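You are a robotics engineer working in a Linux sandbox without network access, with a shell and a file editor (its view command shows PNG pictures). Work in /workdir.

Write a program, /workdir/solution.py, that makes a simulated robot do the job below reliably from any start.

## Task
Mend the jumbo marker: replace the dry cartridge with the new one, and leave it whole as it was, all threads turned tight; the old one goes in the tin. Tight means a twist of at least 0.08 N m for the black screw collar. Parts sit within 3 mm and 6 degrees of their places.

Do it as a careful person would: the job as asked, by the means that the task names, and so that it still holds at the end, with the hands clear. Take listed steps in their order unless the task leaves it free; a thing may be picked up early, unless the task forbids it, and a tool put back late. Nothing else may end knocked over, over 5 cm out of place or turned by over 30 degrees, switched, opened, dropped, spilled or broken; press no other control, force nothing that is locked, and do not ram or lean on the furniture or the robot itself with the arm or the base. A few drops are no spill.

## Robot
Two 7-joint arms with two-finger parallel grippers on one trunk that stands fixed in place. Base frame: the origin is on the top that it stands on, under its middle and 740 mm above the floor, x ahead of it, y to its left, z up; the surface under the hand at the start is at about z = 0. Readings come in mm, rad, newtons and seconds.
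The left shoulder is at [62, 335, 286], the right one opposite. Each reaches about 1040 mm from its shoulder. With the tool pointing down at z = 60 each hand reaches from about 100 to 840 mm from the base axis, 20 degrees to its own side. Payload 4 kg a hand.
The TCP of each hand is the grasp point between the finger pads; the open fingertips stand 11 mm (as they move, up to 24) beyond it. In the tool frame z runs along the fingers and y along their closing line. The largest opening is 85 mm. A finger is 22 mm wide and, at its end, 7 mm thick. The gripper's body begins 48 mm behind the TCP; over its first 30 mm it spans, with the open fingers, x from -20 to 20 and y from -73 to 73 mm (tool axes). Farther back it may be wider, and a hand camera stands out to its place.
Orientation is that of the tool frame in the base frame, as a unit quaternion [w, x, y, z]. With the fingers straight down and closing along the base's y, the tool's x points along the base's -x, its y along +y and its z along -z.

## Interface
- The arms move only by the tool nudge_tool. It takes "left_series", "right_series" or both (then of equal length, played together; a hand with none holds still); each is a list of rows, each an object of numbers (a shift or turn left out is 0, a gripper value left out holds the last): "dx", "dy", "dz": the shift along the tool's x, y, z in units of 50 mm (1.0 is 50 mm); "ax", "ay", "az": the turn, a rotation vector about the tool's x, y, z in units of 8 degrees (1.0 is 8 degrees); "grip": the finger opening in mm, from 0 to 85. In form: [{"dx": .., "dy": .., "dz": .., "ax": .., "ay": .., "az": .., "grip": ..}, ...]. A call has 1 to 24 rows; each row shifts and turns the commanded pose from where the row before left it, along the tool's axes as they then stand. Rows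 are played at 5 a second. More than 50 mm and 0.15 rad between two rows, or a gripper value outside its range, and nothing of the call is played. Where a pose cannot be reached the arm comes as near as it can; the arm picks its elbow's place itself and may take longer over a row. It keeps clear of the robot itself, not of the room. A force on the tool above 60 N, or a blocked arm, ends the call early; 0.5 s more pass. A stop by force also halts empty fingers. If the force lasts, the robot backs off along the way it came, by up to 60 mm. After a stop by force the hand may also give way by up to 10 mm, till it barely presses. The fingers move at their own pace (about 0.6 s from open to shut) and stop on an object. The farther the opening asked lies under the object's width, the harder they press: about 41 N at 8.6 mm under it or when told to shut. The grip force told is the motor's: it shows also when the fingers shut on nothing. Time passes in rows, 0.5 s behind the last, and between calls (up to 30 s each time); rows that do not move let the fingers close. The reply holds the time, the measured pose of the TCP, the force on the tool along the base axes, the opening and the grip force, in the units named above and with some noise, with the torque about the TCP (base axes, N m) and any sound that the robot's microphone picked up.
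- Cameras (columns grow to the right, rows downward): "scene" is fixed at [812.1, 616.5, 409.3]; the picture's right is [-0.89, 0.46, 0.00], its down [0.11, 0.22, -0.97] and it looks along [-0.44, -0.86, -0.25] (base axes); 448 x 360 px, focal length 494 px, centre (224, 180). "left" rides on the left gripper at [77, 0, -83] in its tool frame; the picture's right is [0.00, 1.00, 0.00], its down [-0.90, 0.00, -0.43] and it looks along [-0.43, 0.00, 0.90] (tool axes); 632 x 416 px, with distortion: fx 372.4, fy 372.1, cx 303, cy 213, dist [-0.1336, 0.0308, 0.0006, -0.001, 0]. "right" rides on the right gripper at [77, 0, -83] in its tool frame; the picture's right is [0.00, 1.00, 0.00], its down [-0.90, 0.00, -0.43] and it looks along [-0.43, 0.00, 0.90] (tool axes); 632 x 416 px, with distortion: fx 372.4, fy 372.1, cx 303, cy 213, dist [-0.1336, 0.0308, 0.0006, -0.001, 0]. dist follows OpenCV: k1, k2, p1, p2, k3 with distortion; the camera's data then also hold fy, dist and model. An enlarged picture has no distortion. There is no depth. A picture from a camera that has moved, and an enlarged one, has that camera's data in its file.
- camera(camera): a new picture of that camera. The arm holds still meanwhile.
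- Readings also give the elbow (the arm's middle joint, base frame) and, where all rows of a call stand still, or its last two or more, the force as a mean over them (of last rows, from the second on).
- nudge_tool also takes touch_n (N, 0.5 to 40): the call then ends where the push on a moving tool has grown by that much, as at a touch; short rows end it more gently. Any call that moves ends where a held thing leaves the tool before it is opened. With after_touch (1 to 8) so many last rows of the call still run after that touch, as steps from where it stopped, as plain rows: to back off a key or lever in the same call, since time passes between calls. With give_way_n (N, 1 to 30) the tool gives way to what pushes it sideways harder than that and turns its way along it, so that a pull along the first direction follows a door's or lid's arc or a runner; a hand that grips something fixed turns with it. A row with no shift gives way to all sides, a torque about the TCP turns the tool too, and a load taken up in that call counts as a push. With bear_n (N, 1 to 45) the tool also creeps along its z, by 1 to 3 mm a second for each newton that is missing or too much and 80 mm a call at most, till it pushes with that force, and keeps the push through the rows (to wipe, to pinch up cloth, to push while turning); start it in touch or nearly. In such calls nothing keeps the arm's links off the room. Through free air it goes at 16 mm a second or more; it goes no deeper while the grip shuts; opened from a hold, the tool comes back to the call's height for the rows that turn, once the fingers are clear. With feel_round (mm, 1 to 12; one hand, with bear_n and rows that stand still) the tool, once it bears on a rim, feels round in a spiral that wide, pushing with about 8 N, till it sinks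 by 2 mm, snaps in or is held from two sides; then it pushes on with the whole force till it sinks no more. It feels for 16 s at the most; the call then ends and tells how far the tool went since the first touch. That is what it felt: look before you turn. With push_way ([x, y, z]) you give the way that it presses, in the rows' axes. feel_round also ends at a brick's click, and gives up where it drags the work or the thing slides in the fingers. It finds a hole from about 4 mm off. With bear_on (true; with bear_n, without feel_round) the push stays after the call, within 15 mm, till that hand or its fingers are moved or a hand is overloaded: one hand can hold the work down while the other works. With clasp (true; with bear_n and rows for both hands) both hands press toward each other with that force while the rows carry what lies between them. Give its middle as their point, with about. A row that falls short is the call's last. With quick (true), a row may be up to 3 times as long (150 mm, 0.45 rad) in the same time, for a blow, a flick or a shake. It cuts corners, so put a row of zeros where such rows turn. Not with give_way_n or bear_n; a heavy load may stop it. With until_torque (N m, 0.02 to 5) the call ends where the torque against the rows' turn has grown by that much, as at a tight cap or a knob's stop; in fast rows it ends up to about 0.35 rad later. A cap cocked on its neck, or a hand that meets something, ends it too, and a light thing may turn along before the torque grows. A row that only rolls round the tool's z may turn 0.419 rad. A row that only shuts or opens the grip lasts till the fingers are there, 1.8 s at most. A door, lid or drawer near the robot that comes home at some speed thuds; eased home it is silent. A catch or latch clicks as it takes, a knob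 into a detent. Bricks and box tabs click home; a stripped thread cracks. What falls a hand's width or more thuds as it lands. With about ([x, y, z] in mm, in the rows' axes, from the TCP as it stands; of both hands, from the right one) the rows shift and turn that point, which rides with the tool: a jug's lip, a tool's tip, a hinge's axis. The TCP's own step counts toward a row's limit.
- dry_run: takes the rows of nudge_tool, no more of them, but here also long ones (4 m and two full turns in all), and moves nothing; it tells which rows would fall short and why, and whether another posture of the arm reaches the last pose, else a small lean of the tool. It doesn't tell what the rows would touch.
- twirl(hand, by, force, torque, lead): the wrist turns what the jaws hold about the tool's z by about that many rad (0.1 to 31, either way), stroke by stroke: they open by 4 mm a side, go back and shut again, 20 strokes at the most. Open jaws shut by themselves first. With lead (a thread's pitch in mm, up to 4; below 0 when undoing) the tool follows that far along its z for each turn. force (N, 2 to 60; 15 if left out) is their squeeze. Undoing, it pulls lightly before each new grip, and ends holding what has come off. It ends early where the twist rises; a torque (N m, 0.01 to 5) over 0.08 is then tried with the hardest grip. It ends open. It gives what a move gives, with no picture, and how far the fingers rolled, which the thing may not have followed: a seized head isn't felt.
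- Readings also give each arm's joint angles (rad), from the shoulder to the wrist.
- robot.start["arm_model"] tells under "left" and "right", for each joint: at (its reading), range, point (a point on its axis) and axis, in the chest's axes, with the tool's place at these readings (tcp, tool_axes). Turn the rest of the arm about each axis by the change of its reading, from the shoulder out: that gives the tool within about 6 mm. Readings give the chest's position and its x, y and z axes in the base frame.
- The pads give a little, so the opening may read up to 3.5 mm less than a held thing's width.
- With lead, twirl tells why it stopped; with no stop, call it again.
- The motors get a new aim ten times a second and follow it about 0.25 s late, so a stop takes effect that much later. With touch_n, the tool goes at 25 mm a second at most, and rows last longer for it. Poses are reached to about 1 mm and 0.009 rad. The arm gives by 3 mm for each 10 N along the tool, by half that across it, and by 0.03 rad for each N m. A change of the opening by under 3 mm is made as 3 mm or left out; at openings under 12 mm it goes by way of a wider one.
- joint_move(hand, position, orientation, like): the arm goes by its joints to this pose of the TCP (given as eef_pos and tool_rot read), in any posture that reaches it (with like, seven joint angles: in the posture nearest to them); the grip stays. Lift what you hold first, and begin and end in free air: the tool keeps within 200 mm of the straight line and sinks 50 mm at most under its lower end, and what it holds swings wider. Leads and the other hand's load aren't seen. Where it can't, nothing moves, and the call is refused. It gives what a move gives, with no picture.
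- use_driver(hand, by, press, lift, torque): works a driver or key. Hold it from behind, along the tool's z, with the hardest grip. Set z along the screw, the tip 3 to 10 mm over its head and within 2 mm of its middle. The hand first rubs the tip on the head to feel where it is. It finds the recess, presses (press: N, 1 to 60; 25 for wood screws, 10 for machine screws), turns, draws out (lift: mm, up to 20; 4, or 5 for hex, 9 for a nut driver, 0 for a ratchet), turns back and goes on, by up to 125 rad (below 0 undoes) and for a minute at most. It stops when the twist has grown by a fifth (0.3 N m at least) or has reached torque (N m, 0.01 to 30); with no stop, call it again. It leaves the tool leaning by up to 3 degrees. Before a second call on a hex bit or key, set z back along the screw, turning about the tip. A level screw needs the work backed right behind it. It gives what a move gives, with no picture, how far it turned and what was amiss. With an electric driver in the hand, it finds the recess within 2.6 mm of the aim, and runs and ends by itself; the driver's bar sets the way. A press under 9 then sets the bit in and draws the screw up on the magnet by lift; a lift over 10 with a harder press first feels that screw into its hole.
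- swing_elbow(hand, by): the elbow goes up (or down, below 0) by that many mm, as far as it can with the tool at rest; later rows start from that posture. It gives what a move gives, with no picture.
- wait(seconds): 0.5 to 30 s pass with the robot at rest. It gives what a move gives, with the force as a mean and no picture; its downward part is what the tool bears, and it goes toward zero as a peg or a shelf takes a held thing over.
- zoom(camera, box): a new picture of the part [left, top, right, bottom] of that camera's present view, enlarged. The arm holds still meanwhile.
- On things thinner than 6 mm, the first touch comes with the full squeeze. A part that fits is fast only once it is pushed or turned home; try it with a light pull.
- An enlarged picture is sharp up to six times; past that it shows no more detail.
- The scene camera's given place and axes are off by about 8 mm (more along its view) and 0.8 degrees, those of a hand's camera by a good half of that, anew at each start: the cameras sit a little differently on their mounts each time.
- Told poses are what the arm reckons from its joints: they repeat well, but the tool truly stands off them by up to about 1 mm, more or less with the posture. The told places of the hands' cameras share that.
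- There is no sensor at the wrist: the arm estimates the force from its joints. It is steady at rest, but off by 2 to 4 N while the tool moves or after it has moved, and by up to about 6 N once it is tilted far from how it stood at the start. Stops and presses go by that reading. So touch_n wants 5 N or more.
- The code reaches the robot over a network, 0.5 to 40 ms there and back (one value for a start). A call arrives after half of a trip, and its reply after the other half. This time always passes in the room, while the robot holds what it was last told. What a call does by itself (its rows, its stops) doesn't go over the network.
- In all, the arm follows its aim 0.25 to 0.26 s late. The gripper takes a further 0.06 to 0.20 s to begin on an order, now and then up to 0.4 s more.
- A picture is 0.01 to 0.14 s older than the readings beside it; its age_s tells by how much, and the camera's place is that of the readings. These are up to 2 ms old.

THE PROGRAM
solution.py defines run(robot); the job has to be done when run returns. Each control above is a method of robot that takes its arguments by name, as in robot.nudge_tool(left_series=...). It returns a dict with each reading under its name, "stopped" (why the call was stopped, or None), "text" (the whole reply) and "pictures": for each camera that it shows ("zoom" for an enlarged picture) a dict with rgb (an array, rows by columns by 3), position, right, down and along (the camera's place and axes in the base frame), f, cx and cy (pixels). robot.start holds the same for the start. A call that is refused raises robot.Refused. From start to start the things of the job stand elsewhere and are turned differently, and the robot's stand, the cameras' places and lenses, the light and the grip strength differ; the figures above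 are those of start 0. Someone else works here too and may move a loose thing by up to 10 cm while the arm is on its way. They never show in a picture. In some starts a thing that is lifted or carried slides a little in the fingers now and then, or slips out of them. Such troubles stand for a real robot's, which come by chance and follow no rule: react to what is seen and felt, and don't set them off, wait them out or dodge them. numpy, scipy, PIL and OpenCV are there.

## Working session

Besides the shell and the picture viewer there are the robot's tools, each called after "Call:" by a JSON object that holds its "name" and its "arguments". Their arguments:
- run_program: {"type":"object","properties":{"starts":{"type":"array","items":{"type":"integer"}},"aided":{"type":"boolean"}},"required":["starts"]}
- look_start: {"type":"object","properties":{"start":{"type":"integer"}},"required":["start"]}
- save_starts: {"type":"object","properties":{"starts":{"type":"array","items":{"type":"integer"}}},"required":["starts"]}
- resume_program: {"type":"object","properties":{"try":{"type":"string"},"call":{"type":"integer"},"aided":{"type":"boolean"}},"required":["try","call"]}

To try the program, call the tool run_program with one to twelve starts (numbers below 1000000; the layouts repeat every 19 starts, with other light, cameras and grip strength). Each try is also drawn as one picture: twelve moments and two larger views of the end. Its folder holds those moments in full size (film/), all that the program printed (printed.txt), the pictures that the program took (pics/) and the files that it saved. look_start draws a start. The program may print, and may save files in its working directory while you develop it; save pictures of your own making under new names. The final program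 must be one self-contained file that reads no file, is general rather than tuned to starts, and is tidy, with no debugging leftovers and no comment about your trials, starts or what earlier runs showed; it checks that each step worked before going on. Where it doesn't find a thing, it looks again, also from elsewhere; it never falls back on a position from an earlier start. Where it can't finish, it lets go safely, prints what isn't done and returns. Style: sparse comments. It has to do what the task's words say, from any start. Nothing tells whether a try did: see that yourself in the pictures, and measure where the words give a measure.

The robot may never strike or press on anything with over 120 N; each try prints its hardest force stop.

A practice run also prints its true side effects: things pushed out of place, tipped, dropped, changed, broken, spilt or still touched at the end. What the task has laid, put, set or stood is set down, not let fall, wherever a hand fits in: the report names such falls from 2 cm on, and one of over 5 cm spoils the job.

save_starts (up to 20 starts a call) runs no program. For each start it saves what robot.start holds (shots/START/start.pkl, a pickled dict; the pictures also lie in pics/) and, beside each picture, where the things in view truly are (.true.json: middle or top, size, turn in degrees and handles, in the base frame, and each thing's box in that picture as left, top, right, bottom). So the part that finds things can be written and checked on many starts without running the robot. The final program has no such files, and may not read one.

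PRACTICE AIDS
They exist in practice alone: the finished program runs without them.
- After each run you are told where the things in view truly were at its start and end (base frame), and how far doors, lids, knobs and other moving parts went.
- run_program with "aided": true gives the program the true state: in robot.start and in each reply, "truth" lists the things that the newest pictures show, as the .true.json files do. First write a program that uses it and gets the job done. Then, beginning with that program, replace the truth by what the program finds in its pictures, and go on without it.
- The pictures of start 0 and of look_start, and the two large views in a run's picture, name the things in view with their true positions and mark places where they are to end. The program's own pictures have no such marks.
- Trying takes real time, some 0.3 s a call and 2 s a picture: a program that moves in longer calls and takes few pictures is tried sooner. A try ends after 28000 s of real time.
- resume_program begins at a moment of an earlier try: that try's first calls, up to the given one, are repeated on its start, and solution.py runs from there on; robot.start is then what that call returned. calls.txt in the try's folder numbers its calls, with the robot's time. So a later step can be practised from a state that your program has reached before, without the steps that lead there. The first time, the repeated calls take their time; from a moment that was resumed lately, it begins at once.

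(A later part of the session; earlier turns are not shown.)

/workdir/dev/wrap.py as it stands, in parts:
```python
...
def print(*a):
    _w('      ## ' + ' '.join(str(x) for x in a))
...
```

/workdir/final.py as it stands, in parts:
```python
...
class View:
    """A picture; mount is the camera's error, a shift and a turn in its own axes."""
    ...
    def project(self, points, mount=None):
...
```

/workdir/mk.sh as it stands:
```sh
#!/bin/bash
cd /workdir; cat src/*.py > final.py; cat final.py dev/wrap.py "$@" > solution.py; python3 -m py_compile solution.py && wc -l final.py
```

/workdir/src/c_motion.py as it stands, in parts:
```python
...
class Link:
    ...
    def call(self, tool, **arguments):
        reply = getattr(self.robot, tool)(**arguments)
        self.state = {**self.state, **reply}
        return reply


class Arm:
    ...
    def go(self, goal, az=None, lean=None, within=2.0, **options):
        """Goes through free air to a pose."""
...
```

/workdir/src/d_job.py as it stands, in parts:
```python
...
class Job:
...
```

```bash
cd /workdir; cut -c1-230 runs/017_start1/log.txt | sed -n 1,150p
```

```text
start   {NEW(424,170,69,90,0) COL(430,0,122,90,0) CAP(430,0,150,90,0) BAR(430,0,63,90,0) LEAF(184,8,133,92,0) TIN(460,-210,23,90,0) BOARD(460,0,22,90,0)}
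1 nud l t2 [417.1,54.9,329.3] az0.0 ln0.0 F[0.7,-0.9,-0.6] Tz0.02 w85.2 g0 oz374.3 oT-0.01 
2 cam l
3 joi r t12 [435.5,-152.0,299.8] az-87.5 ln-82.0 F[-1.0,1.7,-4.8] Tz0.01 w85.2 g0 oz329.7 oT-0.01 
4 cam r
5 nud r t13 [434.4,-130.9,109.5] az-87.5 ln-82.3 F[-0.6,0.8,-2.7] Tz0.1 w50.1 g0 oz329.9 oT-0.02 
6 cam r
7 nud l t16 [428.8,58.9,249.1] az62.7 ln0.1 F[0.2,-1.2,0.3] Tz0.13 w85.2 g0 oz110.3 oT0.14 
8 cam l
      ## survey [  3.09   0.3    0.89   0.    -0.2   -0.11 429.92   0.48   0.15  -0.1    0.17  -0.03   0.31   0.07   0.25] [0.98 1.   0.71 0.82 1.  ]
9 nud l t18 [428.9,108.3,231.4] az-237.2 ln0.1 F[0.0,-1.1,0.3] Tz0.11 w85.2 g0 oz110.3 oT0.15 
10 cam l
      ## survey [  2.93   0.42   1.23   0.02  -0.21   0.04 429.76   0.56  -0.     0.04   0.1    0.11   0.11   0.05   0.1 ] [0.98 1.   0.68 0.85 0.97]
11 nud l t21 [428.2,127.6,214.5] az-177.5 ln0.1 F[0.6,-2.3,1.2] Tz0.29 w85.2 g0 oz110.3 oT0.14 
12 cam l
      ## survey [  3.46   0.2    1.37   0.02  -0.36   0.28 429.28   0.43  -0.32   0.06   0.1    0.05  -0.08  -0.07  -0.02] [0.98 1.   0.68 0.83 0.94]
13 nud l t23 [429.8,18.9,215.2] az-177.6 ln0.1 F[-0.4,-0.7,-0.4] Tz0.08 w85.2 g0 oz110.3 oT0.15 
14 cam l
      ## survey [  2.81   0.38   1.32   0.02  -0.19  -0.03 429.86   0.55   0.01   0.09   0.04   0.03  -0.07  -0.11   0.02] [0.99 1.   0.7  0.82 0.92]
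15 nud l t30 [427.9,-3.3,215.3] az2.3 ln-0.0 F[0.4,0.6,0.4] Tz0.16 w85.2 g0 oz110.3 oT0.15 
16 cam l
      ## survey [  2.86   0.4    1.2    0.02  -0.2   -0.01 429.82   0.49   0.     0.08   0.03   0.03   0.03  -0.08   0.08] [0.98 1.   0.73 0.83 0.92]
17 nud r t32 [432.2,-60.2,79.8] az-87.4 ln-82.1 F[-0.9,0.5,-2.7] Tz-0.04 w50.1 g0 oz215.3 oT0.16 
18 cam r
      ## right [ 2.68 -2.42 -1.44 -0.2   0.13 -0.26] [1.   1.   0.83 0.85]
      ## right [ 2.86 -2.29 -1.18 -0.18  0.11 -0.26] [1.   0.41 0.83 0.66]
      ## right [ 2.48 -2.43 -1.11 -0.21  0.17 -0.24] [1.   0.22 0.69 0.58]
19 nud r t33 [432.4,-58.3,78.3] az-87.5 ln-82.0 F[0.4,-0.6,-2.0] Tz0.17 w50.1 g0 oz215.3 oT0.15 
20 nud r t34 [430.4,-7.6,71.2] az-87.4 ln-81.9 F[0.3,-0.9,-2.7] Tz0.33 w50.1 g0 oz215.3 oT0.14    {TIN(458,-173,23,89,0)}
21 nud r t35 [430.7,-8.2,71.0] az-87.5 ln-82.0 F[-0.2,-1.3,-2.6] Tz0.26 w29.6 g44 oz215.3 oT0.18    {COL(431,0,122,90,0) CAP(431,0,150,90,0) BAR(431,0,63,90,0)}
22 cam l
23 cam r
24 nud l t36 [429.6,1.4,158.8] az2.3 ln0.0 F[0.1,-1.2,-0.2] Tz0.09 w50.4 g0 oz71.0 oT0.28 
25 nud l t37 [430.1,0.0,160.6] az2.3 ln-0.0 F[-0.1,-0.6,-0.3] Tz-0.01 w50.4 g0 oz71.0 oT0.28 
26 nud l t38 [430.2,0.0,160.4] az2.3 ln-0.0 F[-0.2,-0.8,-0.3] Tz0.02 w50.4 g0 oz71.0 oT0.27 
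27 nud l t39 [430.6,0.4,160.5] az2.4 ln-0.0 F[-0.2,-2.2,0.4] Tz0.03 w30.8 g44 oz71.1 oT0.29    {BAR(430,0,63,90,0)}
28 nud l t43 [430.4,1.0,205.3] az2.4 ln-0.0 F[-0.6,0.0,-0.3] Tz0.07 w30.8 g43 oz71.0 oT0.28  >> heard: pop   {CAP(430,1,195,90,0) BAR(431,0,63,90,0)}
29 cam l   {NIB(431,0,138,90,0)}
30 cam r
31 nud l t46 [499.7,79.9,204.2] az89.7 ln0.1 F[-0.2,-1.2,-0.5] Tz0.36 w30.8 g43 oz71.0 oT0.28    {CAP(500,79,194,177,0)}
32 nud l t47 [500.2,80.1,51.5] az90.0 ln0.1 F[-0.3,-0.5,-0.1] Tz0.23 w30.8 g44 oz71.0 oT0.27    {CAP(500,80,41,178,0)}
33 nud l t48 [499.3,81.2,51.3] az-269.8 ln0.1 F[0.4,-0.4,0.3] Tz0.26 w30.8 g44 oz71.0 oT0.27    {CAP(499,81,41,178,0)}
34 nud l t49 [500.0,80.3,51.5] az-269.8 ln0.0 F[0.7,0.0,-0.6] Tz0.2 w30.8 g44 oz71.0 oT0.29    {CAP(500,80,41,178,0)}
35 cam l
36 nud l t51 [499.8,80.2,37.3] az-269.8 ln0.1 F[0.1,0.0,1.3] Tz0.11 w30.8 g44 oz71.0 oT0.3 touch=5 >> stopped in row 7 (left hand): the force on the tool changed by as much as was asked; the commanded pose now lies on the row's li
37 nud l t52 [499.8,80.2,37.2] az-269.8 ln0.1 F[0.3,0.1,0.8] Tz0.11 w50.4 g0 oz71.0 oT0.28 
38 nud l t53 [499.3,80.1,107.8] az-269.8 ln0.0 F[0.3,-0.2,0.3] Tz0.14 w50.4 g0 oz71.0 oT0.27 
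39 cam l
40 nud l t54 [499.8,80.3,204.8] az-269.8 ln0.0 F[0.5,-0.3,-0.4] Tz0.02 w50.4 g0 oz71.0 oT0.28 
41 nud l t58 [429.7,0.9,204.7] az-17.9 ln0.0 F[0.9,-0.6,-0.8] Tz0.12 w50.4 g0 oz71.0 oT0.28 
42 cam l
43 cam r
44 nud l t59 [429.5,-0.4,124.4] az-17.8 ln-0.1 F[0.5,-0.5,-0.2] Tz-0.08 w50.4 g0 oz71.0 oT0.28 
45 nud l t60 [430.0,1.3,125.6] az-17.8 ln0.0 F[0.1,-0.2,-0.1] Tz-0.03 w50.4 g0 oz71.0 oT0.28 
46 nud l t60 [429.3,0.1,124.6] az-17.8 ln0.0 F[0.6,0.8,0.3] Tz0.03 w50.4 g0 oz71.0 oT0.26 
47 nud l t61 [429.2,0.1,124.6] az-17.8 ln0.0 F[0.7,0.6,0.5] Tz0.01 w32.0 g44 oz71.0 oT0.28 
48 nud l t66 [430.7,0.1,125.8] az-188.3 ln-0.1 F[2.7,-1.7,-2.2] Tz0.19 w32.0 g44 oz71.2 oT0.1    {NIB(429,0,138,90,0) COL(429,0,123,-81,0) BAR(430,0,63,90,0)}
49 nud l t70 [429.9,0.8,126.4] az-77.9 ln-0.1 F[1.8,-0.4,0.0] Tz0.09 w32.0 g44 oz71.1 oT0.16    {NIB(430,-1,138,90,0) COL(430,-1,123,30,0) BAR(430,-1,63,90,0)}
50 nud l t71 [429.9,0.8,126.4] az-77.9 ln-0.1 F[0.0,-1.0,-0.4] Tz0.05 w44.9 g0 oz71.1 oT0.24    {NIB(431,0,138,90,0) COL(431,0,123,30,0) BAR(431,0,63,90,0)}
51 nud l t76 [430.0,0.6,126.9] az-267.2 ln0.2 F[-0.6,-0.8,0.4] Tz0.03 w44.9 g0 oz71.1 oT0.24 
52 nud l t80 [429.7,0.4,126.7] az-17.9 ln0.0 F[0.7,-1.2,-0.3] Tz0.15 w44.9 g0 oz71.1 oT0.24 
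53 nud l t81 [429.7,0.4,126.7] az-17.9 ln0.0 F[0.7,-1.1,0.1] Tz0.16 w32.0 g43 oz71.1 oT0.24 
54 nud l t86 [430.5,0.1,127.5] az-188.3 ln0.0 F[1.1,-1.9,-0.2] Tz0.33 w32.0 g44 oz71.2 oT0.32    {NIB(430,0,138,90,0) COL(430,0,124,-141,0) BAR(430,0,63,90,0)}
55 nud l t89 [430.3,0.3,128.4] az-77.9 ln0.0 F[1.7,-0.1,0.4] Tz-0.13 w32.0 g43 oz71.2 oT0.22    {NIB(430,-1,138,90,0) COL(430,-1,125,-30,0) BAR(430,-1,63,90,0)}
56 nud l t90 [430.2,0.3,128.3] az-77.9 ln0.0 F[1.0,-0.4,0.0] Tz-0.13 w45.2 g0 oz71.2 oT0.11    {NIB(431,0,138,90,0) COL(431,0,125,-30,0) BAR(431,0,63,90,0)}
57 nud l t96 [430.0,0.3,128.9] az-267.6 ln-0.2 F[0.3,-0.3,-0.7] Tz0.12 w45.2 g0 oz71.2 oT0.13 
58 nud l t99 [430.0,0.6,128.3] az-17.7 ln0.1 F[0.8,0.6,-0.1] Tz0.16 w45.2 g0 oz71.2 oT0.13 
59 nud l t100 [429.9,0.2,128.3] az-17.7 ln0.1 F[0.9,0.9,0.2] Tz0.18 w32.4 g44 oz71.2 oT0.11 
60 nud l t105 [430.7,0.3,129.4] az-188.1 ln0.0 F[3.9,-2.1,0.2] Tz0.3 w32.4 g44 oz71.3 oT0.05    {NIB(430,0,138,90,0) COL(430,0,126,159,0) BAR(430,0,63,90,0)}
61 nud l t109 [430.1,0.4,130.0] az-77.9 ln-0.0 F[1.3,0.4,0.0] Tz0.29 w32.4 g44 oz71.2 oT0.26    {NIB(430,-1,138,90,0) COL(430,-1,127,-91,0) BAR(430,-1,63,90,0)}
62 nud l t110 [430.0,0.4,129.9] az-77.9 ln-0.0 F[0.1,-0.2,0.2] Tz0.34 w45.2 g0 oz71.2 oT0.27    {NIB(431,0,138,90,0) COL(431,0,127,-91,0) BAR(431,0,63,90,0)}
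63 nud l t115 [430.4,0.5,130.5] az-267.6 ln0.0 F[0.3,-0.1,-0.1] Tz0.09 w45.2 g0 oz71.2 oT0.27 
64 nud l t118 [429.8,0.6,130.1] az-17.8 ln0.0 F[0.3,-1.3,-0.4] Tz0.29 w45.2 g0 oz71.2 oT0.27 
65 nud l t120 [429.7,0.2,130.1] az-17.9 ln-0.1 F[0.1,-1.4,-0.3] Tz0.29 w32.0 g44 oz71.2 oT0.27 
66 nud l t125 [430.2,-0.1,131.1] az-188.3 ln0.2 F[3.3,-1.4,0.8] Tz0.11 w32.0 g43 oz71.3 oT0.42    {NIB(430,0,138,90,0) COL(430,0,128,99,0) BAR(430,0,63,90,0)}
67 nud l t128 [429.7,0.3,131.8] az-78.0 ln0.2 F[1.1,0.4,0.0] Tz0.3 w32.0 g44 oz71.2 oT0.32    {COL(430,-1,128,-151,0) BAR(430,-1,63,90,0)}
68 nud l t130 [430.1,0.3,151.9] az-78.2 ln0.3 F[1.0,0.5,-0.5] Tz0.22 w32.0 g44 oz71.2 oT0.32 touch=8   {NIB(431,0,138,90,0) COL(430,-1,149,-151,0) BAR(431,0,63,90,0)}
69 nud l t132 [429.1,0.5,186.1] az-78.2 ln0.3 F[0.6,-0.1,-2.0] Tz0.3 w32.0 g44 oz71.2 oT0.33    {COL(429,-1,183,-151,0)}
70 nud l t135 [430.3,0.3,186.1] az-177.8 ln0.0 F[0.2,-0.1,-0.7] Tz-0.04 w32.0 g44 oz71.2 oT0.32    {COL(430,0,183,109,0)}
71 cam l   {DRY(431,0,74,90,0)}
72 cam r
73 nud l t136 [430.3,0.4,205.0] az-177.7 ln0.1 F[0.0,-1.0,-0.8] Tz0.18 w32.0 g43 oz71.2 oT0.32    {COL(430,0,202,109,0)}
74 nud l t139 [555.6,139.7,204.2] az89.6 ln-0.1 F[-0.7,-0.7,-0.5] Tz0.22 w32.0 g44 oz71.2 oT0.31    {COL(556,140,201,16,0)}
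75 nud l t140 [554.7,140.1,47.1] az89.7 ln-0.2 F[0.1,-0.5,0.1] Tz0.22 w32.0 g44 oz71.2 oT0.33    {COL(555,141,44,17,0)}
76 nud l t141 [554.4,140.3,48.6] az89.7 ln-0.2 F[0.1,-0.7,-0.3] Tz0.31 w32.0 g43 oz71.2 oT0.33    {COL(555,141,45,17,0)}
77 nud l t142 [555.0,141.0,48.0] az89.8 ln-0.2 F[0.1,-1.6,-0.1] Tz0.37 w32.0 g43 oz71.2 oT0.32    {COL(555,142,45,17,0)}
78 cam l
79 nud l t144 [555.8,140.7,32.8] az89.7 ln-0.2 F[0.6,-0.7,1.8] Tz0.19 w32.0 g44 oz71.2 oT0.34 touch=5 >> stopped in row 6 (left hand): the force on the tool changed by as much as was asked; the commanded pose now lies on the row's
80 nud l t145 [555.8,140.7,32.8] az89.8 ln-0.2 F[0.8,-0.7,1.2] Tz0.19 w50.1 g0 oz71.2 oT0.33    {COL(556,141,30,16,0)}
81 nud l t146 [555.5,140.0,104.3] az89.7 ln-0.2 F[1.1,-0.9,-0.8] Tz0.13 w50.1 g0 oz71.2 oT0.32 
82 cam l
83 nud l t147 [554.8,140.7,205.2] az89.8 ln-0.2 F[0.2,-0.2,0.3] Tz0.16 w50.1 g0 oz71.2 oT0.33 
84 nud l t150 [429.5,0.7,204.8] az2.4 ln0.1 F[0.9,0.3,0.3] Tz0.13 w30.0 g0 oz71.2 oT0.33 
85 cam l
86 cam r
87 nud l t151 [430.6,-0.1,157.1] az2.6 ln0.1 F[-1.0,-0.8,0.7] Tz0.26 w30.0 g0 oz71.2 oT0.34 
88 nud l t152 [429.5,0.5,156.9] az2.6 ln0.1 F[-0.4,-0.8,0.5] Tz0.24 w30.0 g0 oz71.2 oT0.32 
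89 nud l t152 [429.6,0.5,157.1] az2.6 ln0.1 F[-0.4,-0.8,0.4] Tz0.22 w30.0 g0 oz71.2 oT0.32 
90 nud l t153 [429.7,0.5,157.2] az2.1 ln0.1 F[-0.4,-0.7,0.2] Tz0.23 w12.0 g19 oz71.2 oT0.32    {NIB(431,0,138,89,1)}
91 nud l t154 [430.4,0.4,173.5] az2.1 ln0.1 F[1.0,-0.5,-0.2] Tz0.13 w12.0 g18 oz71.2 oT0.32    {NIB(431,0,154,89,1)}
92 cam l
93 cam r
94 nud l t155 [429.9,0.6,205.3] az1.9 ln0.1 F[0.1,-1.2,0.1] Tz0.03 w12.0 g18 oz71.2 oT0.34    {NIB(431,1,186,89,1)}
95 nud l t160 [476.3,170.2,203.8] az-180.3 ln-0.2 F[0.5,-0.8,1.0] Tz0.08 w12.0 g18 oz71.2 oT0.33    {NIB(476,170,185,-93,1)}
96 nud l t162 [475.5,171.7,70.3] az-180.2 ln-0.1 F[0.2,-1.7,0.4] Tz0.17 w12.0 g18 oz71.2 oT0.34    {NIB(475,171,51,-93,1)}
97 nud l t162 [476.3,170.9,70.3] az-180.2 ln-0.2 F[-0.4,-1.4,0.4] Tz0.19 w12.0 g18 oz71.2 oT0.33    {NIB(476,171,51,-93,1)}
98 nud l t163 [475.3,169.8,69.8] az-180.2 ln-0.2 F[-0.1,-1.4,0.2] Tz0.21 w12.0 g18 oz71.2 oT0.33    {NIB(475,170,51,-93,1)}
99 cam l
100 nud l t165 [475.9,169.8,56.0] az-180.2 ln-0.1 F[-0.1,-0.4,1.2] Tz0.34 w12.0 g17 oz71.2 oT0.34 touch=5 >> stopped in row 6 (left hand): the force on the tool changed by as much as was asked; the commanded pose now lies on the r
101 nud l t166 [476.0,169.8,55.9] az-180.2 ln-0.1 F[0.0,-0.6,0.8] Tz0.33 w27.6 g0 oz71.2 oT0.33 
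102 nud l t167 [475.5,169.8,126.2] az-180.2 ln-0.2 F[0.8,-0.5,-0.6] Tz0.06 w27.9 g0 oz71.2 oT0.34 
103 cam l
104 nud l t168 [475.7,169.7,205.2] az-180.2 ln-0.2 F[0.4,-0.1,0.0] Tz0.28 w27.9 g0 oz71.2 oT0.34 
105 nud l t173 [430.8,0.4,205.2] az2.5 ln0.0 F[-0.7,-0.4,1.8] Tz0.2 w34.8 g0 oz71.2 oT0.31 
106 cam l
107 cam r
108 nud l t175 [429.3,0.0,137.8] az2.4 ln0.0 F[0.5,-0.6,0.3] Tz0.09 w34.8 g0 oz71.2 oT0.33 
109 nud l t176 [430.2,1.4,138.2] az2.5 ln0.0 F[0.3,-0.5,-0.3] Tz0.13 w34.8 g0 oz71.2 oT0.33 
110 nud l t176 [429.6,0.5,137.3] az2.5 ln0.0 F[0.8,-0.1,0.4] Tz0.04 w34.8 g0 oz71.2 oT0.31 
111 nud l t177 [429.6,0.2,137.4] az2.4 ln0.0 F[0.1,-0.5,0.1] Tz0.19 w20.0 g44 oz71.2 oT0.24 
112 nud l t180 [430.3,0.6,172.9] az2.5 ln-0.3 F[0.4,-0.9,-17.2] Tz0.16 w20.0 g44 oz78.9 oT0.1    {DRY(431,0,110,90,0) BAR(431,0,71,90,0)}
113 nud l t182 [429.1,0.7,172.1] az2.5 ln0.1 F[0.7,-0.6,0.5] Tz0.25 w34.8 g0 oz71.1 oT-0.03    {DRY(431,0,102,89,1) BAR(431,0,63,90,0)}
114 cam l
115 cam r
116 nud l t184 [430.5,-0.7,143.2] az2.5 ln0.0 F[1.6,-0.5,0.1] Tz0.36 w34.8 g0 oz71.1 oT-0.03 
117 nud l t185 [430.5,1.0,141.9] az2.5 ln0.0 F[1.0,-1.5,0.4] Tz0.36 w34.8 g0 oz71.1 oT-0.04 
118 nud l t186 [429.7,-0.1,142.1] az2.5 ln0.0 F[1.6,-1.6,0.5] Tz0.34 w34.8 g0 oz71.1 oT-0.04 
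119 nud l t187 [429.2,0.3,141.9] az2.5 ln-0.0 F[1.3,-1.1,1.0] Tz0.32 w20.0 g44 oz71.1 oT-0.06    {BAR(431,-1,63,90,0)}
120 nud l t191 [429.7,0.1,242.2] az2.5 ln0.0 F[0.2,-0.7,-0.6] Tz0.25 w20.0 g44 oz71.1 oT0.41    {DRY(431,0,202,89,0) BAR(431,0,63,89,0)}
121 cam l
122 cam r
123 nud r t192 [430.7,-8.2,71.0] az-87.4 ln-82.0 F[1.3,0.1,-3.4] Tz0.41 w50.4 g0 oz241.7 oT0.26    {BAR(430,-1,63,89,0)}
124 nud r t192 [433.9,-68.9,71.2] az-87.5 ln-82.0 F[1.7,1.0,-2.9] Tz0.33 w50.4 g0 oz241.8 oT0.28 
125 nud r t194 [433.0,-68.6,193.8] az-87.7 ln-89.9 F[-1.1,0.2,-3.7] Tz-0.17 w50.4 g0 oz241.8 oT0.25    {DRY(431,0,201,89,0)}
126 cam r
127 nud r t195 [429.8,-12.5,193.5] az-87.5 ln-90.0 F[-1.0,0.4,-5.2] Tz0.17 w50.4 g0 oz241.9 oT0.25    {DRY(431,0,202,89,0)}
128 nud r t196 [430.5,-12.9,193.6] az-87.7 ln-90.0 F[1.5,0.5,-5.4] Tz0.06 w19.6 g44 oz241.7 oT0.26    {DRY(430,0,202,89,1)}
129 nud l t198 [428.0,0.9,244.2] az2.6 ln-0.1 F[0.1,-1.0,0.5] Tz0.18 w45.6 g0 oz193.8 oT0.18    {DRY(430,1,202,89,0)}
130 nud l t199 [430.0,0.7,296.8] az2.5 ln-0.1 F[0.1,-1.1,0.0] Tz0.17 w45.6 g0 oz193.5 oT0.19 
131 cam r
132 nud r t202 [460.8,-210.0,220.6] az-87.5 ln0.0 F[1.4,-0.4,-0.7] Tz0.11 w19.6 g43 oz296.6 oT0.14    {DRY(461,-202,208,-1,90)}
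133 cam r   {DRY(461,-202,208,-2,90)}
134 nud r t203 [457.1,-172.4,119.3] az-87.2 ln0.2 F[1.2,1.8,-1.4] Tz-0.01 w19.6 g44 oz296.8 oT0.16    {DRY(457,-164,106,-4,90)}
135 cam r
136 nud r t204 [458.2,-173.2,120.6] az-87.2 ln0.2 F[2.8,0.6,-1.2] Tz-0.02 w19.6 g43 oz296.8 oT0.14    {DRY(458,-165,107,-3,90)}
137 nud r t205 [458.4,-173.1,54.2] az-87.2 ln0.2 F[1.6,0.0,-2.0] Tz0.04 w19.6 g44 oz296.9 oT0.14    {DRY(458,-165,41,-3,90)}
138 cam r
139 nud r t207 [457.5,-172.7,37.1] az-87.2 ln0.2 F[1.9,-0.9,-0.6] Tz0.13 w19.6 g44 oz296.8 oT0.16 touch=5 >> stopped in row 9 (right hand): the force on the tool changed by as much as was asked; the commanded pose now lies on the 
140 nud r t208 [457.6,-172.8,37.0] az-87.2 ln0.2 F[1.8,-0.9,-0.7] Tz0.14 w35.2 g0 oz296.8 oT0.16    {DRY(450,-165,23,3,90)}
141 nud r t210 [457.8,-173.5,170.4] az-87.2 ln0.1 F[0.5,0.9,-1.4] Tz-0.04 w35.2 g0 oz296.7 oT0.13 
```

```bash
cd /workdir; cut -c1-200 runs/017_start1/log.txt | sed -n 151,290p | grep -v " cam [lr]$"; grep -m1 "stopped in row" runs/017_start1/log.txt
```

```text
143 nud r t212 [435.5,-99.5,169.7] az-88.0 ln-82.1 F[1.3,-1.0,-4.0] Tz0.32 w50.1 g0 oz297.0 oT0.14 
145 nud r t214 [431.7,-58.6,78.0] az-87.6 ln-82.2 F[-0.1,-0.6,-3.8] Tz0.23 w50.1 g0 oz296.9 oT0.15 
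146 nud r t215 [431.0,-7.2,71.7] az-87.6 ln-82.0 F[1.6,-0.8,-2.7] Tz0.42 w50.1 g0 oz296.8 oT0.16    {DRY(443,-163,24,3,91)}
147 nud r t216 [429.4,-7.3,71.9] az-87.7 ln-81.9 F[0.3,-1.2,-2.5] Tz0.13 w50.1 g0 oz296.8 oT0.15    {DRY(442,-163,23,3,91)}
148 nud r t216 [430.9,-7.0,70.9] az-87.6 ln-81.8 F[-0.1,-0.3,-1.9] Tz0.16 w50.1 g0 oz296.8 oT0.13    {DRY(443,-163,25,3,93)}
149 nud r t217 [430.8,-7.0,71.7] az-87.6 ln-82.0 F[-0.1,1.0,0.0] Tz0.1 w29.6 g44 oz296.8 oT0.14    {DRY(442,-164,24,3,91) BAR(431,0,63,89,0)}
150 nud l t218 [429.8,0.6,204.2] az2.5 ln-0.1 F[0.6,-0.7,0.5] Tz0.1 w35.6 g0 oz71.7 oT0.08 
153 nud l t220 [424.2,171.1,205.1] az2.5 ln-0.0 F[0.1,-1.8,0.2] Tz0.17 w35.6 g0 oz71.6 oT0.11 
154 nud l t220 [422.4,169.7,187.7] az2.5 ln-0.1 F[0.3,-0.9,0.6] Tz0.12 w35.6 g0 oz71.6 oT0.11 
156 nud l t222 [424.3,169.7,116.7] az2.5 ln-0.1 F[1.5,-0.3,0.3] Tz0.19 w35.6 g0 oz71.6 oT0.08 
157 nud l t222 [424.5,171.1,117.4] az2.5 ln-0.1 F[0.3,-0.6,-0.5] Tz0.18 w35.6 g0 oz71.6 oT0.09 
158 nud l t223 [423.7,170.3,116.2] az2.5 ln-0.1 F[0.4,-0.3,-0.4] Tz0.14 w35.6 g0 oz71.6 oT0.11 
159 nud l t224 [423.7,170.3,116.3] az2.5 ln-0.1 F[0.5,-0.3,-0.2] Tz0.13 w20.0 g44 oz71.6 oT0.09 
160 nud l t226 [423.2,170.3,142.0] az2.5 ln-0.1 F[0.6,-0.9,-0.6] Tz0.04 w20.0 g44 oz71.6 oT0.08    {NEW(424,170,95,90,0)}
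161 nud l t227 [423.7,170.9,233.7] az2.5 ln-0.1 F[0.9,-1.0,-1.9] Tz0.06 w20.0 g44 oz71.6 oT0.11    {NEW(424,171,186,90,0)}
162 nud l t230 [429.9,1.0,236.1] az2.5 ln-0.1 F[0.1,-0.6,0.0] Tz0.03 w20.0 g44 oz71.6 oT0.08    {NEW(430,1,189,90,0)}
163 nud l t231 [430.0,-0.6,225.0] az2.5 ln-0.1 F[0.1,-0.5,-0.2] Tz0.02 w20.0 g44 oz71.6 oT0.09    {NEW(430,-1,178,90,0)}
164 nud l t232 [429.7,0.7,224.9] az2.5 ln-0.1 F[0.1,-0.4,0.2] Tz0.05 w20.0 g44 oz71.6 oT0.08    {NEW(430,0,177,90,0)}
167 nud l t237 [430.0,-0.3,146.0] az2.5 ln0.1 F[0.3,0.2,11.1] Tz0.27 w20.0 g44 oz71.6 oT0.22 touch=25   {NEW(430,-1,99,90,0) BAR(431,-1,63,89,0)}
168 nud l t238 [429.9,-0.3,145.8] az2.5 ln-0.0 F[0.7,-1.3,0.2] Tz0.28 w35.6 g0 oz71.6 oT0.16    {BAR(431,0,63,89,0)}
169 nud l t239 [429.8,1.0,179.1] az2.6 ln0.1 F[0.4,-0.4,-0.4] Tz0.04 w35.6 g0 oz71.6 oT0.16 
170 nud l t240 [429.5,-0.7,184.6] az2.5 ln0.1 F[0.0,-0.4,-1.3] Tz-0.08 w35.6 g0 oz71.6 oT0.17 
171 nud l t240 [429.5,-0.7,184.6] az2.5 ln-0.0 F[0.0,-0.4,-1.3] Tz-0.08 w0.0 g35 oz71.6 oT0.17 
172 nud l t246 [429.6,-1.3,153.9] az2.4 ln0.2 F[1.0,-0.3,2.1] Tz0.17 w0.0 g36 oz71.6 oT0.09 touch=25 >> stopped in row 23 (left hand): the force on the tool changed by as much as was asked; the comman
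173 nud l t247 [429.6,-1.2,153.9] az2.4 ln-0.2 F[1.2,-0.6,0.7] Tz0.12 w0.0 g35 oz71.6 oT0.09 
174 nud l t248 [429.3,-0.4,168.7] az2.4 ln-0.1 F[-0.1,-1.3,-0.6] Tz0.05 w0.0 g35 oz71.6 oT0.1 
175 nud l t249 [429.9,-0.8,205.2] az2.4 ln-0.1 F[-0.2,-1.3,-0.3] Tz0.18 w45.6 g0 oz71.6 oT0.09 
178 nud l t254 [476.0,170.6,205.2] az-179.9 ln0.1 F[-0.4,-1.4,0.5] Tz0.01 w27.6 g0 oz71.6 oT0.09 
179 nud l t255 [474.8,170.9,159.2] az-180.0 ln0.3 F[-1.1,-0.8,0.8] Tz0.21 w27.6 g0 oz71.6 oT0.1 
181 nud l t257 [474.8,170.8,57.5] az-180.0 ln0.3 F[0.3,0.1,0.0] Tz0.18 w27.6 g0 oz71.7 oT0.11 
182 nud l t258 [475.9,170.2,57.4] az-180.0 ln0.3 F[0.0,0.0,0.3] Tz0.19 w27.6 g0 oz71.6 oT0.08 
183 nud l t259 [475.9,170.2,57.3] az-180.0 ln0.3 F[0.1,0.0,0.3] Tz0.18 w12.0 g19 oz71.6 oT0.1 
184 nud l t260 [476.0,170.8,82.1] az-180.0 ln0.2 F[-0.1,-0.9,-0.4] Tz0.22 w12.0 g19 oz71.6 oT0.09    {NIB(476,171,62,-93,0)}
185 nud l t261 [477.0,170.2,205.3] az-180.0 ln0.2 F[0.8,-1.1,-0.7] Tz0.2 w12.0 g18 oz71.6 oT0.11    {NIB(477,170,185,-93,0)}
186 nud l t266 [429.9,0.1,204.7] az2.5 ln-0.3 F[1.0,-0.2,0.2] Tz0.19 w12.0 g19 oz71.6 oT0.11    {NIB(430,0,184,89,1)}
187 nud l t267 [429.4,0.6,173.0] az2.4 ln-0.3 F[0.3,-0.5,1.4] Tz0.21 w12.0 g19 oz71.6 oT0.11    {NIB(429,0,153,89,1)}
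188 nud l t268 [430.2,0.1,172.8] az2.5 ln-0.3 F[-0.2,-0.6,1.5] Tz0.13 w12.0 g19 oz71.6 oT0.1    {NIB(430,0,153,89,1)}
189 nud l t269 [430.2,0.1,172.6] az2.5 ln-0.3 F[-0.2,-0.6,1.4] Tz0.14 w12.0 g19 oz71.6 oT0.09    {NIB(430,0,152,89,1)}
192 nud l t271 [430.0,0.4,158.6] az2.5 ln-0.3 F[0.3,-0.9,3.2] Tz0.17 w12.0 g19 oz71.7 oT0.12 touch=5 >> stopped in row 11 (left hand): the force on the tool changed by as much as was asked; the comman
193 nud l t272 [429.4,1.2,158.7] az2.5 ln-0.3 F[0.3,-1.1,1.3] Tz0.16 w29.6 g0 oz71.7 oT0.14 
194 nud l t273 [429.1,1.3,205.5] az2.4 ln-0.4 F[-0.5,-0.5,0.0] Tz0.07 w49.7 g0 oz71.7 oT0.16    {NIB(430,0,138,89,0)}
197 nud l t276 [555.5,141.1,204.1] az-269.9 ln-0.4 F[-0.4,0.1,-0.6] Tz0.14 w49.7 g0 oz71.7 oT0.12 
198 nud l t277 [554.8,140.4,159.8] az89.9 ln-0.3 F[-0.5,-1.0,0.5] Tz0.15 w49.7 g0 oz71.7 oT0.15 
200 nud l t279 [554.6,139.1,34.7] az89.9 ln-0.3 F[1.0,-1.2,0.0] Tz0.13 w49.7 g0 oz71.7 oT0.13 
201 nud l t280 [554.6,141.0,33.0] az89.9 ln-0.3 F[1.1,-1.8,0.1] Tz0.08 w49.7 g0 oz71.7 oT0.15 
202 nud l t280 [555.4,140.5,34.2] az89.9 ln-0.2 F[1.2,-1.3,0.2] Tz0.14 w49.7 g0 oz71.7 oT0.14 
203 nud l t282 [555.4,140.6,34.2] az89.9 ln-0.2 F[1.1,-1.3,0.3] Tz0.13 w32.0 g44 oz71.7 oT0.14 
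204 nud l t283 [554.8,140.5,60.0] az89.9 ln-0.2 F[0.7,-1.0,0.1] Tz0.13 w32.0 g44 oz71.7 oT0.15    {COL(555,141,55,16,0)}
205 nud l t285 [554.8,141.0,205.1] az89.9 ln-0.3 F[0.0,-0.5,-1.2] Tz-0.06 w32.0 g43 oz71.7 oT0.13    {COL(555,142,201,16,0)}
206 nud l t288 [430.0,0.4,204.4] az-177.7 ln0.1 F[0.5,0.6,-0.4] Tz0.14 w32.0 g44 oz71.7 oT0.15    {COL(429,0,200,109,0)}
207 nud l t288 [429.9,0.2,186.1] az-177.7 ln-0.2 F[-1.0,0.1,-0.4] Tz0.16 w32.0 g43 oz71.7 oT0.12    {COL(429,0,182,109,0)}
210 nud l t292 [430.3,0.4,186.2] az-77.7 ln0.3 F[-0.3,-0.1,0.4] Tz0.14 w32.0 g44 oz71.7 oT0.12    {COL(431,-1,182,-151,1)}
211 nud l t296 [430.0,1.3,132.5] az-77.7 ln0.1 F[-0.3,-0.5,1.5] Tz0.23 w32.0 g44 oz71.7 oT0.27 touch=5 >> stopped in row 21 (left hand): the force on the tool changed by as much as was asked; the comm
212 nud l t302 [430.3,-0.3,131.3] az-267.1 ln-0.2 F[1.4,-2.5,-0.9] Tz0.24 w32.0 g44 oz71.6 oT0.16 until=0.25   {NEW(430,0,74,89,0) COL(430,1,127,19,0) BAR(430,1,63,89,0) TIN(458,-172,23,89,0)}
213 nud l t305 [429.7,0.6,130.8] az-17.6 ln-0.1 F[-0.8,-1.5,1.0] Tz0.17 w32.0 g44 oz71.6 oT0.34 until=0.25   {NEW(431,0,74,89,0) COL(431,0,126,-91,0) BAR(431,0,63,89,0)}
214 nud l t306 [429.7,0.6,130.7] az-17.6 ln-0.1 F[-0.2,-0.6,0.6] Tz0.13 w44.9 g0 oz71.6 oT0.41    {NEW(430,0,74,90,0) COL(430,0,126,-91,0) BAR(430,0,63,89,0)}
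215 nud l t312 [429.2,0.1,131.0] az-187.9 ln-0.0 F[1.0,-0.6,-0.6] Tz0.06 w44.9 g0 oz71.6 oT0.4    {NEW(431,0,74,90,0) COL(431,0,126,-91,0) BAR(431,0,63,89,0)}
216 nud l t315 [430.1,0.7,130.5] az-77.3 ln0.1 F[0.1,-1.5,0.4] Tz0.21 w44.9 g0 oz71.6 oT0.39 
217 nud l t317 [430.2,0.8,130.4] az-77.7 ln-0.0 F[0.1,-0.9,0.8] Tz0.23 w32.0 g43 oz71.6 oT0.43    {NEW(430,0,74,90,0) COL(431,0,126,-92,0)}
218 nud l t322 [430.0,0.2,129.3] az-267.1 ln-0.3 F[1.6,-3.6,0.0] Tz0.17 w32.0 g43 oz71.7 oT0.2 until=0.25   {NEW(430,1,74,89,0) NIB(430,2,138,89,0) COL(430,1,125,79,0) BAR(430,1,63,89,0)}
219 nud l t326 [429.6,0.7,128.5] az-17.5 ln0.1 F[0.9,-0.3,0.7] Tz0.13 w32.0 g43 oz71.5 oT0.23 until=0.25   {NEW(431,0,74,89,0) NIB(430,1,138,89,0) COL(431,0,124,-31,0) BAR(431,0,63,89,0)}
220 nud l t327 [429.6,0.7,128.4] az-17.5 ln0.1 F[1.2,0.1,0.4] Tz0.13 w45.2 g0 oz71.5 oT0.24    {NEW(430,0,74,89,0) NIB(430,0,138,89,0)}
221 nud l t332 [429.9,0.9,129.0] az-188.1 ln0.1 F[0.6,0.0,0.9] Tz0.11 w45.2 g0 oz71.5 oT0.23    {NEW(431,0,74,89,0) NIB(430,1,138,89,0)}
222 nud l t336 [430.0,1.2,128.6] az-77.5 ln0.3 F[0.0,-0.1,-0.1] Tz0.11 w45.2 g0 oz71.5 oT0.22 
223 nud l t337 [430.1,0.9,128.8] az-77.5 ln0.3 F[1.1,0.1,-0.1] Tz0.09 w32.0 g44 oz71.5 oT0.19    {NEW(430,-1,74,89,0) NIB(430,0,138,89,0) COL(430,0,124,-31,0) BAR(430,0,63,89,0)}
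224 nud l t344 [429.6,-0.2,127.6] az-262.5 ln-0.1 F[3.6,-1.7,0.5] Tz0.22 w32.0 g43 oz71.6 oT0.15 until=0.25   {NEW(430,0,74,89,1) NIB(429,1,138,89,1) COL(430,1,123,144,0)}
225 nud l t345 [430.0,-0.4,127.4] az82.1 ln-0.1 F[1.2,-3.2,0.2] Tz0.09 w32.0 g43 oz71.6 oT0.0 until=0.25   {NEW(430,0,74,89,0) NIB(430,1,138,89,0) COL(430,1,123,128,0)}
226 nud l t347 [429.9,0.0,127.4] az73.9 ln-0.1 F[1.8,-2.5,-0.1] Tz0.2 w32.0 g44 oz71.6 oT0.09 until=0.25 >> stopped in row 5 (left hand): the torque grew by the amount asked; the commanded pose is now
227 nud l t348 [429.9,0.0,127.4] az73.9 ln0.0 F[1.3,-1.8,-0.1] Tz0.22 w32.0 g44 oz71.6 oT0.09    {NEW(430,0,74,89,0) NIB(430,1,138,89,0) COL(430,1,123,120,0)}
      ## turned 808.440095631606 (array([ 1.3, -1.8, -0.1]), array([0.23, 0.34, 0.22]))
228 nud l t349 [429.9,0.0,127.4] az73.9 ln0.0 F[1.1,-1.1,-0.2] Tz0.21 w50.1 g0 oz71.6 oT0.09    {BAR(431,0,63,89,0)}
229 nud l t350 [430.0,0.5,205.5] az74.0 ln-0.0 F[0.5,-0.4,-0.4] Tz0.15 w50.1 g0 oz71.6 oT0.09 
230 nud l t353 [429.6,0.4,204.5] az-177.6 ln-0.1 F[0.3,-0.5,-0.3] Tz0.43 w50.1 g0 oz71.6 oT0.08 
233 nud l t356 [500.3,80.9,205.1] az89.6 ln-0.2 F[0.3,-1.6,-0.4] Tz0.16 w50.1 g0 oz71.6 oT0.09 
234 nud l t357 [499.4,80.0,160.0] az89.8 ln-0.2 F[1.0,-0.5,1.1] Tz0.15 w50.1 g0 oz71.6 oT0.08 
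236 nud l t359 [499.6,79.6,36.9] az89.8 ln-0.2 F[0.2,-0.1,-0.7] Tz0.12 w50.1 g0 oz71.6 oT0.08 
237 nud l t360 [500.4,80.4,37.0] az89.8 ln-0.2 F[0.6,-0.2,-0.5] Tz0.14 w50.1 g0 oz71.6 oT0.07 
238 nud l t360 [499.5,81.2,36.8] az89.8 ln-0.2 F[1.0,0.0,-0.6] Tz0.15 w50.1 g0 oz71.6 oT0.08 
239 nud l t361 [499.6,81.2,36.9] az89.8 ln-0.2 F[1.0,-0.1,-0.6] Tz0.14 w30.8 g43 oz71.6 oT0.09 
240 nud l t363 [500.0,80.9,62.2] az89.8 ln-0.2 F[0.4,-0.7,-0.5] Tz0.09 w30.8 g44 oz71.6 oT0.08    {CAP(500,80,52,178,0) BAR(431,1,63,89,0)}
241 nud l t364 [499.9,81.5,205.2] az89.8 ln-0.2 F[-0.5,-0.6,-0.9] Tz-0.03 w30.8 g44 oz71.6 oT0.09    {CAP(500,80,196,178,0)}
242 nud l t367 [429.2,-0.1,204.7] az2.4 ln0.2 F[0.9,-0.3,0.2] Tz0.05 w30.8 g44 oz71.6 oT0.08    {CAP(428,0,195,90,0)}
243 nud l t368 [430.0,1.7,188.4] az2.6 ln0.2 F[0.3,-0.5,0.0] Tz0.22 w30.8 g44 oz71.6 oT0.09    {CAP(429,1,178,90,0)}
244 nud l t368 [430.1,-0.5,187.3] az2.6 ln0.2 F[0.0,0.0,-0.2] Tz0.18 w30.8 g43 oz71.6 oT0.09    {CAP(429,-1,178,90,0)}
245 nud l t369 [429.6,0.4,188.7] az2.6 ln0.2 F[0.4,0.1,0.1] Tz0.09 w30.8 g44 oz71.6 oT0.09    {CAP(429,0,179,90,0)}
248 nud l t371 [429.3,1.0,172.7] az2.6 ln0.2 F[1.1,-0.6,0.9] Tz-0.02 w30.8 g44 oz71.6 oT0.1 touch=6   {CAP(429,1,163,90,0)}
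251 nud l t375 [430.9,0.7,161.7] az2.6 ln0.3 F[1.1,-0.6,0.7] Tz0.14 w30.8 g44 oz71.5 oT-0.03 touch=20 >> heard: snap | stopped in row 16 (left hand): the force on the tool changed by as much as was as
252 nud l t376 [430.1,0.6,161.7] az2.6 ln0.3 F[3.1,-0.5,0.3] Tz0.12 w30.8 g44 oz71.6 oT-0.01 
253 nud l t377 [429.5,0.4,161.2] az2.6 ln0.0 F[1.0,-0.6,-0.8] Tz0.13 w50.4 g0 oz71.6 oT-0.02    {NEW(431,0,74,89,0) COL(431,0,123,120,0) BAR(431,0,63,89,0)}
254 nud l t378 [429.7,0.7,205.3] az2.6 ln0.0 F[0.7,-0.4,-0.5] Tz-0.04 w50.4 g0 oz71.6 oT-0.03    {NEW(430,0,74,89,0) COL(430,0,123,120,0) BAR(430,0,63,89,0)}
257 nud l t379 [429.6,0.4,205.4] az2.6 ln0.0 F[0.7,-0.4,-0.5] Tz-0.11 w0.0 g35 oz71.6 oT-0.02 
258 nud l t384 [430.1,0.2,193.9] az2.6 ln0.3 F[1.0,-1.1,1.9] Tz0.18 w0.0 g34 oz71.6 oT0.11 touch=30 >> stopped in row 21 (left hand): the force on the tool changed by as much as was asked; the command
259 nud l t385 [430.2,0.2,193.9] az2.6 ln-0.1 F[0.5,-1.3,0.0] Tz0.21 w0.0 g34 oz71.6 oT0.09    {NEW(431,0,74,89,0) COL(431,0,123,120,0) CAP(431,0,152,90,0) BAR(431,0,63,89,0)}
260 nud l t386 [429.9,0.3,208.5] az2.6 ln0.0 F[-0.5,0.0,-0.4] Tz0.22 w0.0 g35 oz71.6 oT0.08 
261 nud l t388 [429.9,0.5,220.2] az2.6 ln0.0 F[0.1,-0.6,-0.3] Tz0.18 w45.6 g0 oz71.6 oT0.08 
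264 nud r t389 [431.0,-6.4,71.6] az-87.5 ln-81.9 F[-0.6,-0.2,-3.2] Tz0.09 w50.1 g0 oz220.0 oT0.17    {NEW(430,0,74,89,0) COL(430,0,123,120,0) CAP(430,0,152,90,0) BAR(430,0,63,89,0)}
265 nud r t390 [434.7,-96.9,72.3] az-87.5 ln-81.7 F[1.0,2.2,-0.3] Tz0.31 w50.1 g0 oz220.1 oT0.17    {TIN(459,-225,23,92,0)}
266 nud l t391 [430.3,0.1,299.5] az2.6 ln0.0 F[0.8,0.2,-1.7] Tz0.08 w45.6 g0 oz72.0 oT0.27 
36 nud l t51 [499.8,80.2,37.3] az-269.8 ln0.1 F[0.1,0.0,1.3] Tz0.11 w30.8 g44 oz71.0 oT0.3 touch=5 >> stopped in row 7 (left hand): the force on the tool changed by as much as was asked; the commanded pose now lies on the row's line, as far along as the tool got   {CAP(500,80,27,178,0)}
```

View /workdir/runs/017_start1/film.png

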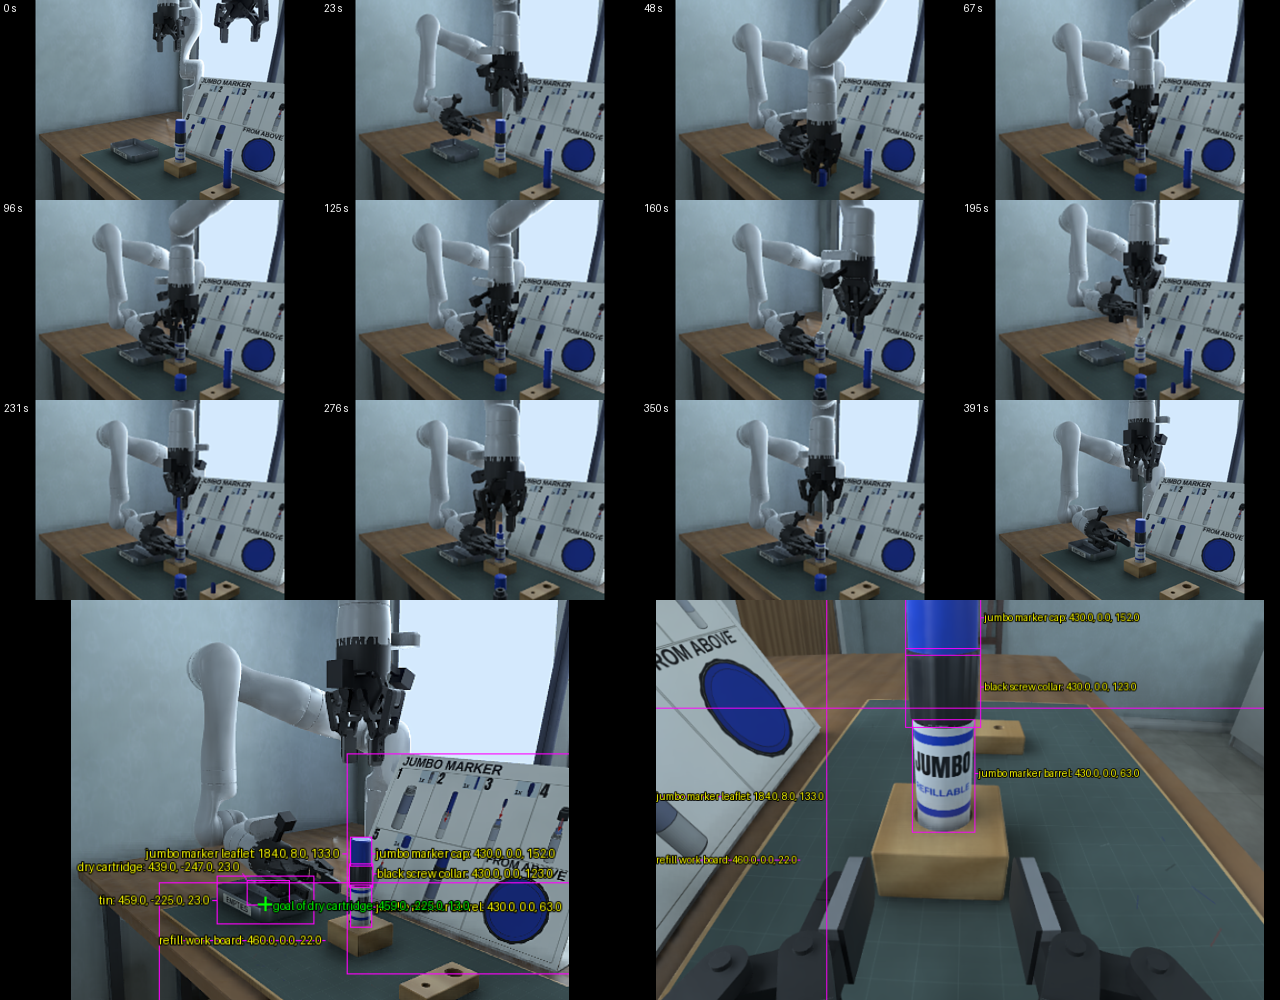

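```bash
cd /workdir; ls runs/017_start1/film; python3 -c "
import cv2,glob,numpy as np
fs=sorted(glob.glob('runs/017_start1/film/*'))
ims=[cv2.imread(f) for f in fs]; print([i.shape for i in ims])
o=[cv2.resize(ims[k][int(.3*ims[k].shape[0]):int(.9*ims[k].shape[0]),int(.1*ims[k].shape[1]):int(.7*ims[k].shape[1])],(750,600),interpolation=cv2.INTER_CUBIC) for k in (1,7)]
cv2.imwrite('v/m.png',(255*(np.hstack(o)/255.)**0.6).astype('uint8'))
"
```

```text
00_0s.png
01_23s.png
02_48s.png
03_67s.png
04_96s.png
05_125s.png
06_160s.png
07_195s.png
08_231s.png
09_276s.png
10_350s.png
11_391s.png
[(400, 640, 3), (400, 640, 3), (400, 640, 3), (400, 640, 3), (400, 640, 3), (400, 640, 3), (400, 640, 3), (400, 640, 3), (400, 640, 3), (400, 640, 3), (400, 640, 3), (400, 640, 3)]
```

View /workdir/v/m.png

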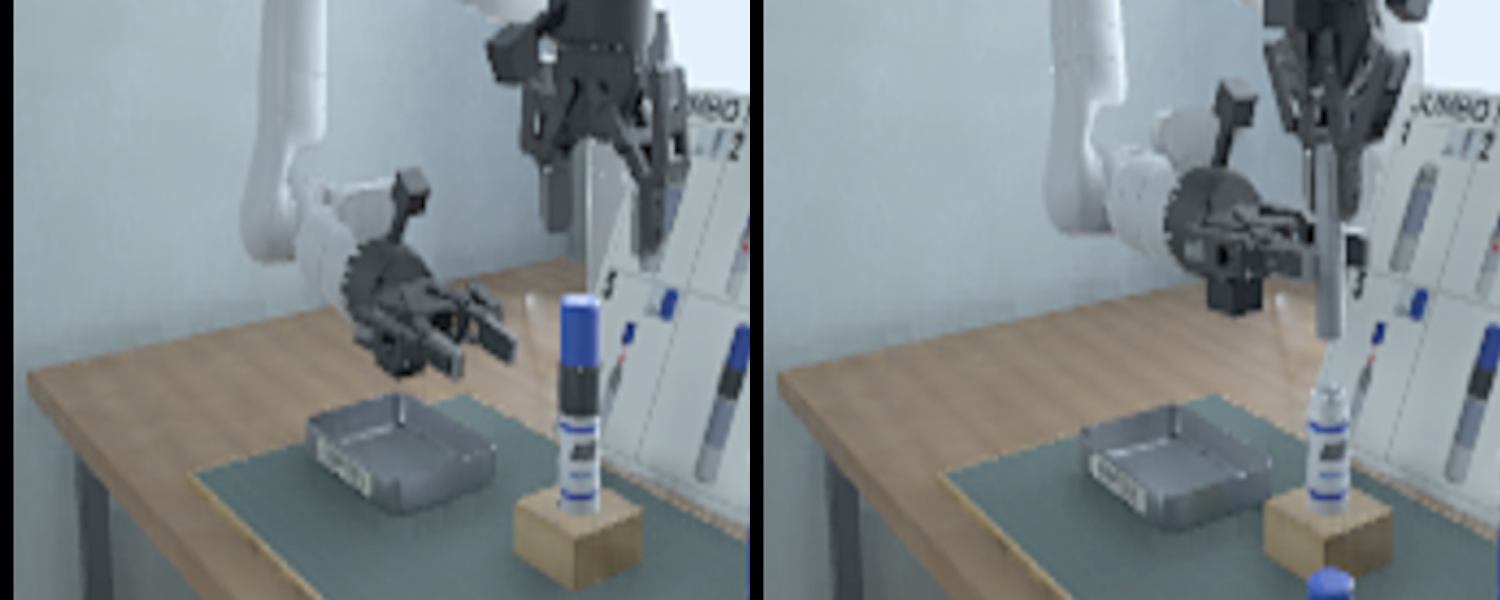

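```bash
cd /workdir; cat > dev/p1.py <<'E'
def _run(robot):
    j = Job(robot); L, R = j.left, j.right
    L.go(np.array([430., 200, 300]), 0, 0)
    R.go(np.array([480., -140, 200]), -27, 0)
    u = View(robot.start['pictures']['scene']).project(R.position + [0, 0, 70])
    j.link.call('zoom', camera='scene', box=[int(u[0]-75), int(u[1]-60), int(u[0]+75), int(u[1]+60)])
    print(R.position, R.axes)
    R.go(np.array([480., -140, 200]), 63, 0)
    j.link.call('zoom', camera='scene', box=[int(u[0]-75), int(u[1]-60), int(u[0]+75), int(u[1]+60)])
    print(R.position, R.axes)
E
./mk.sh dev/p1.py
```

```text
558 final.py
```

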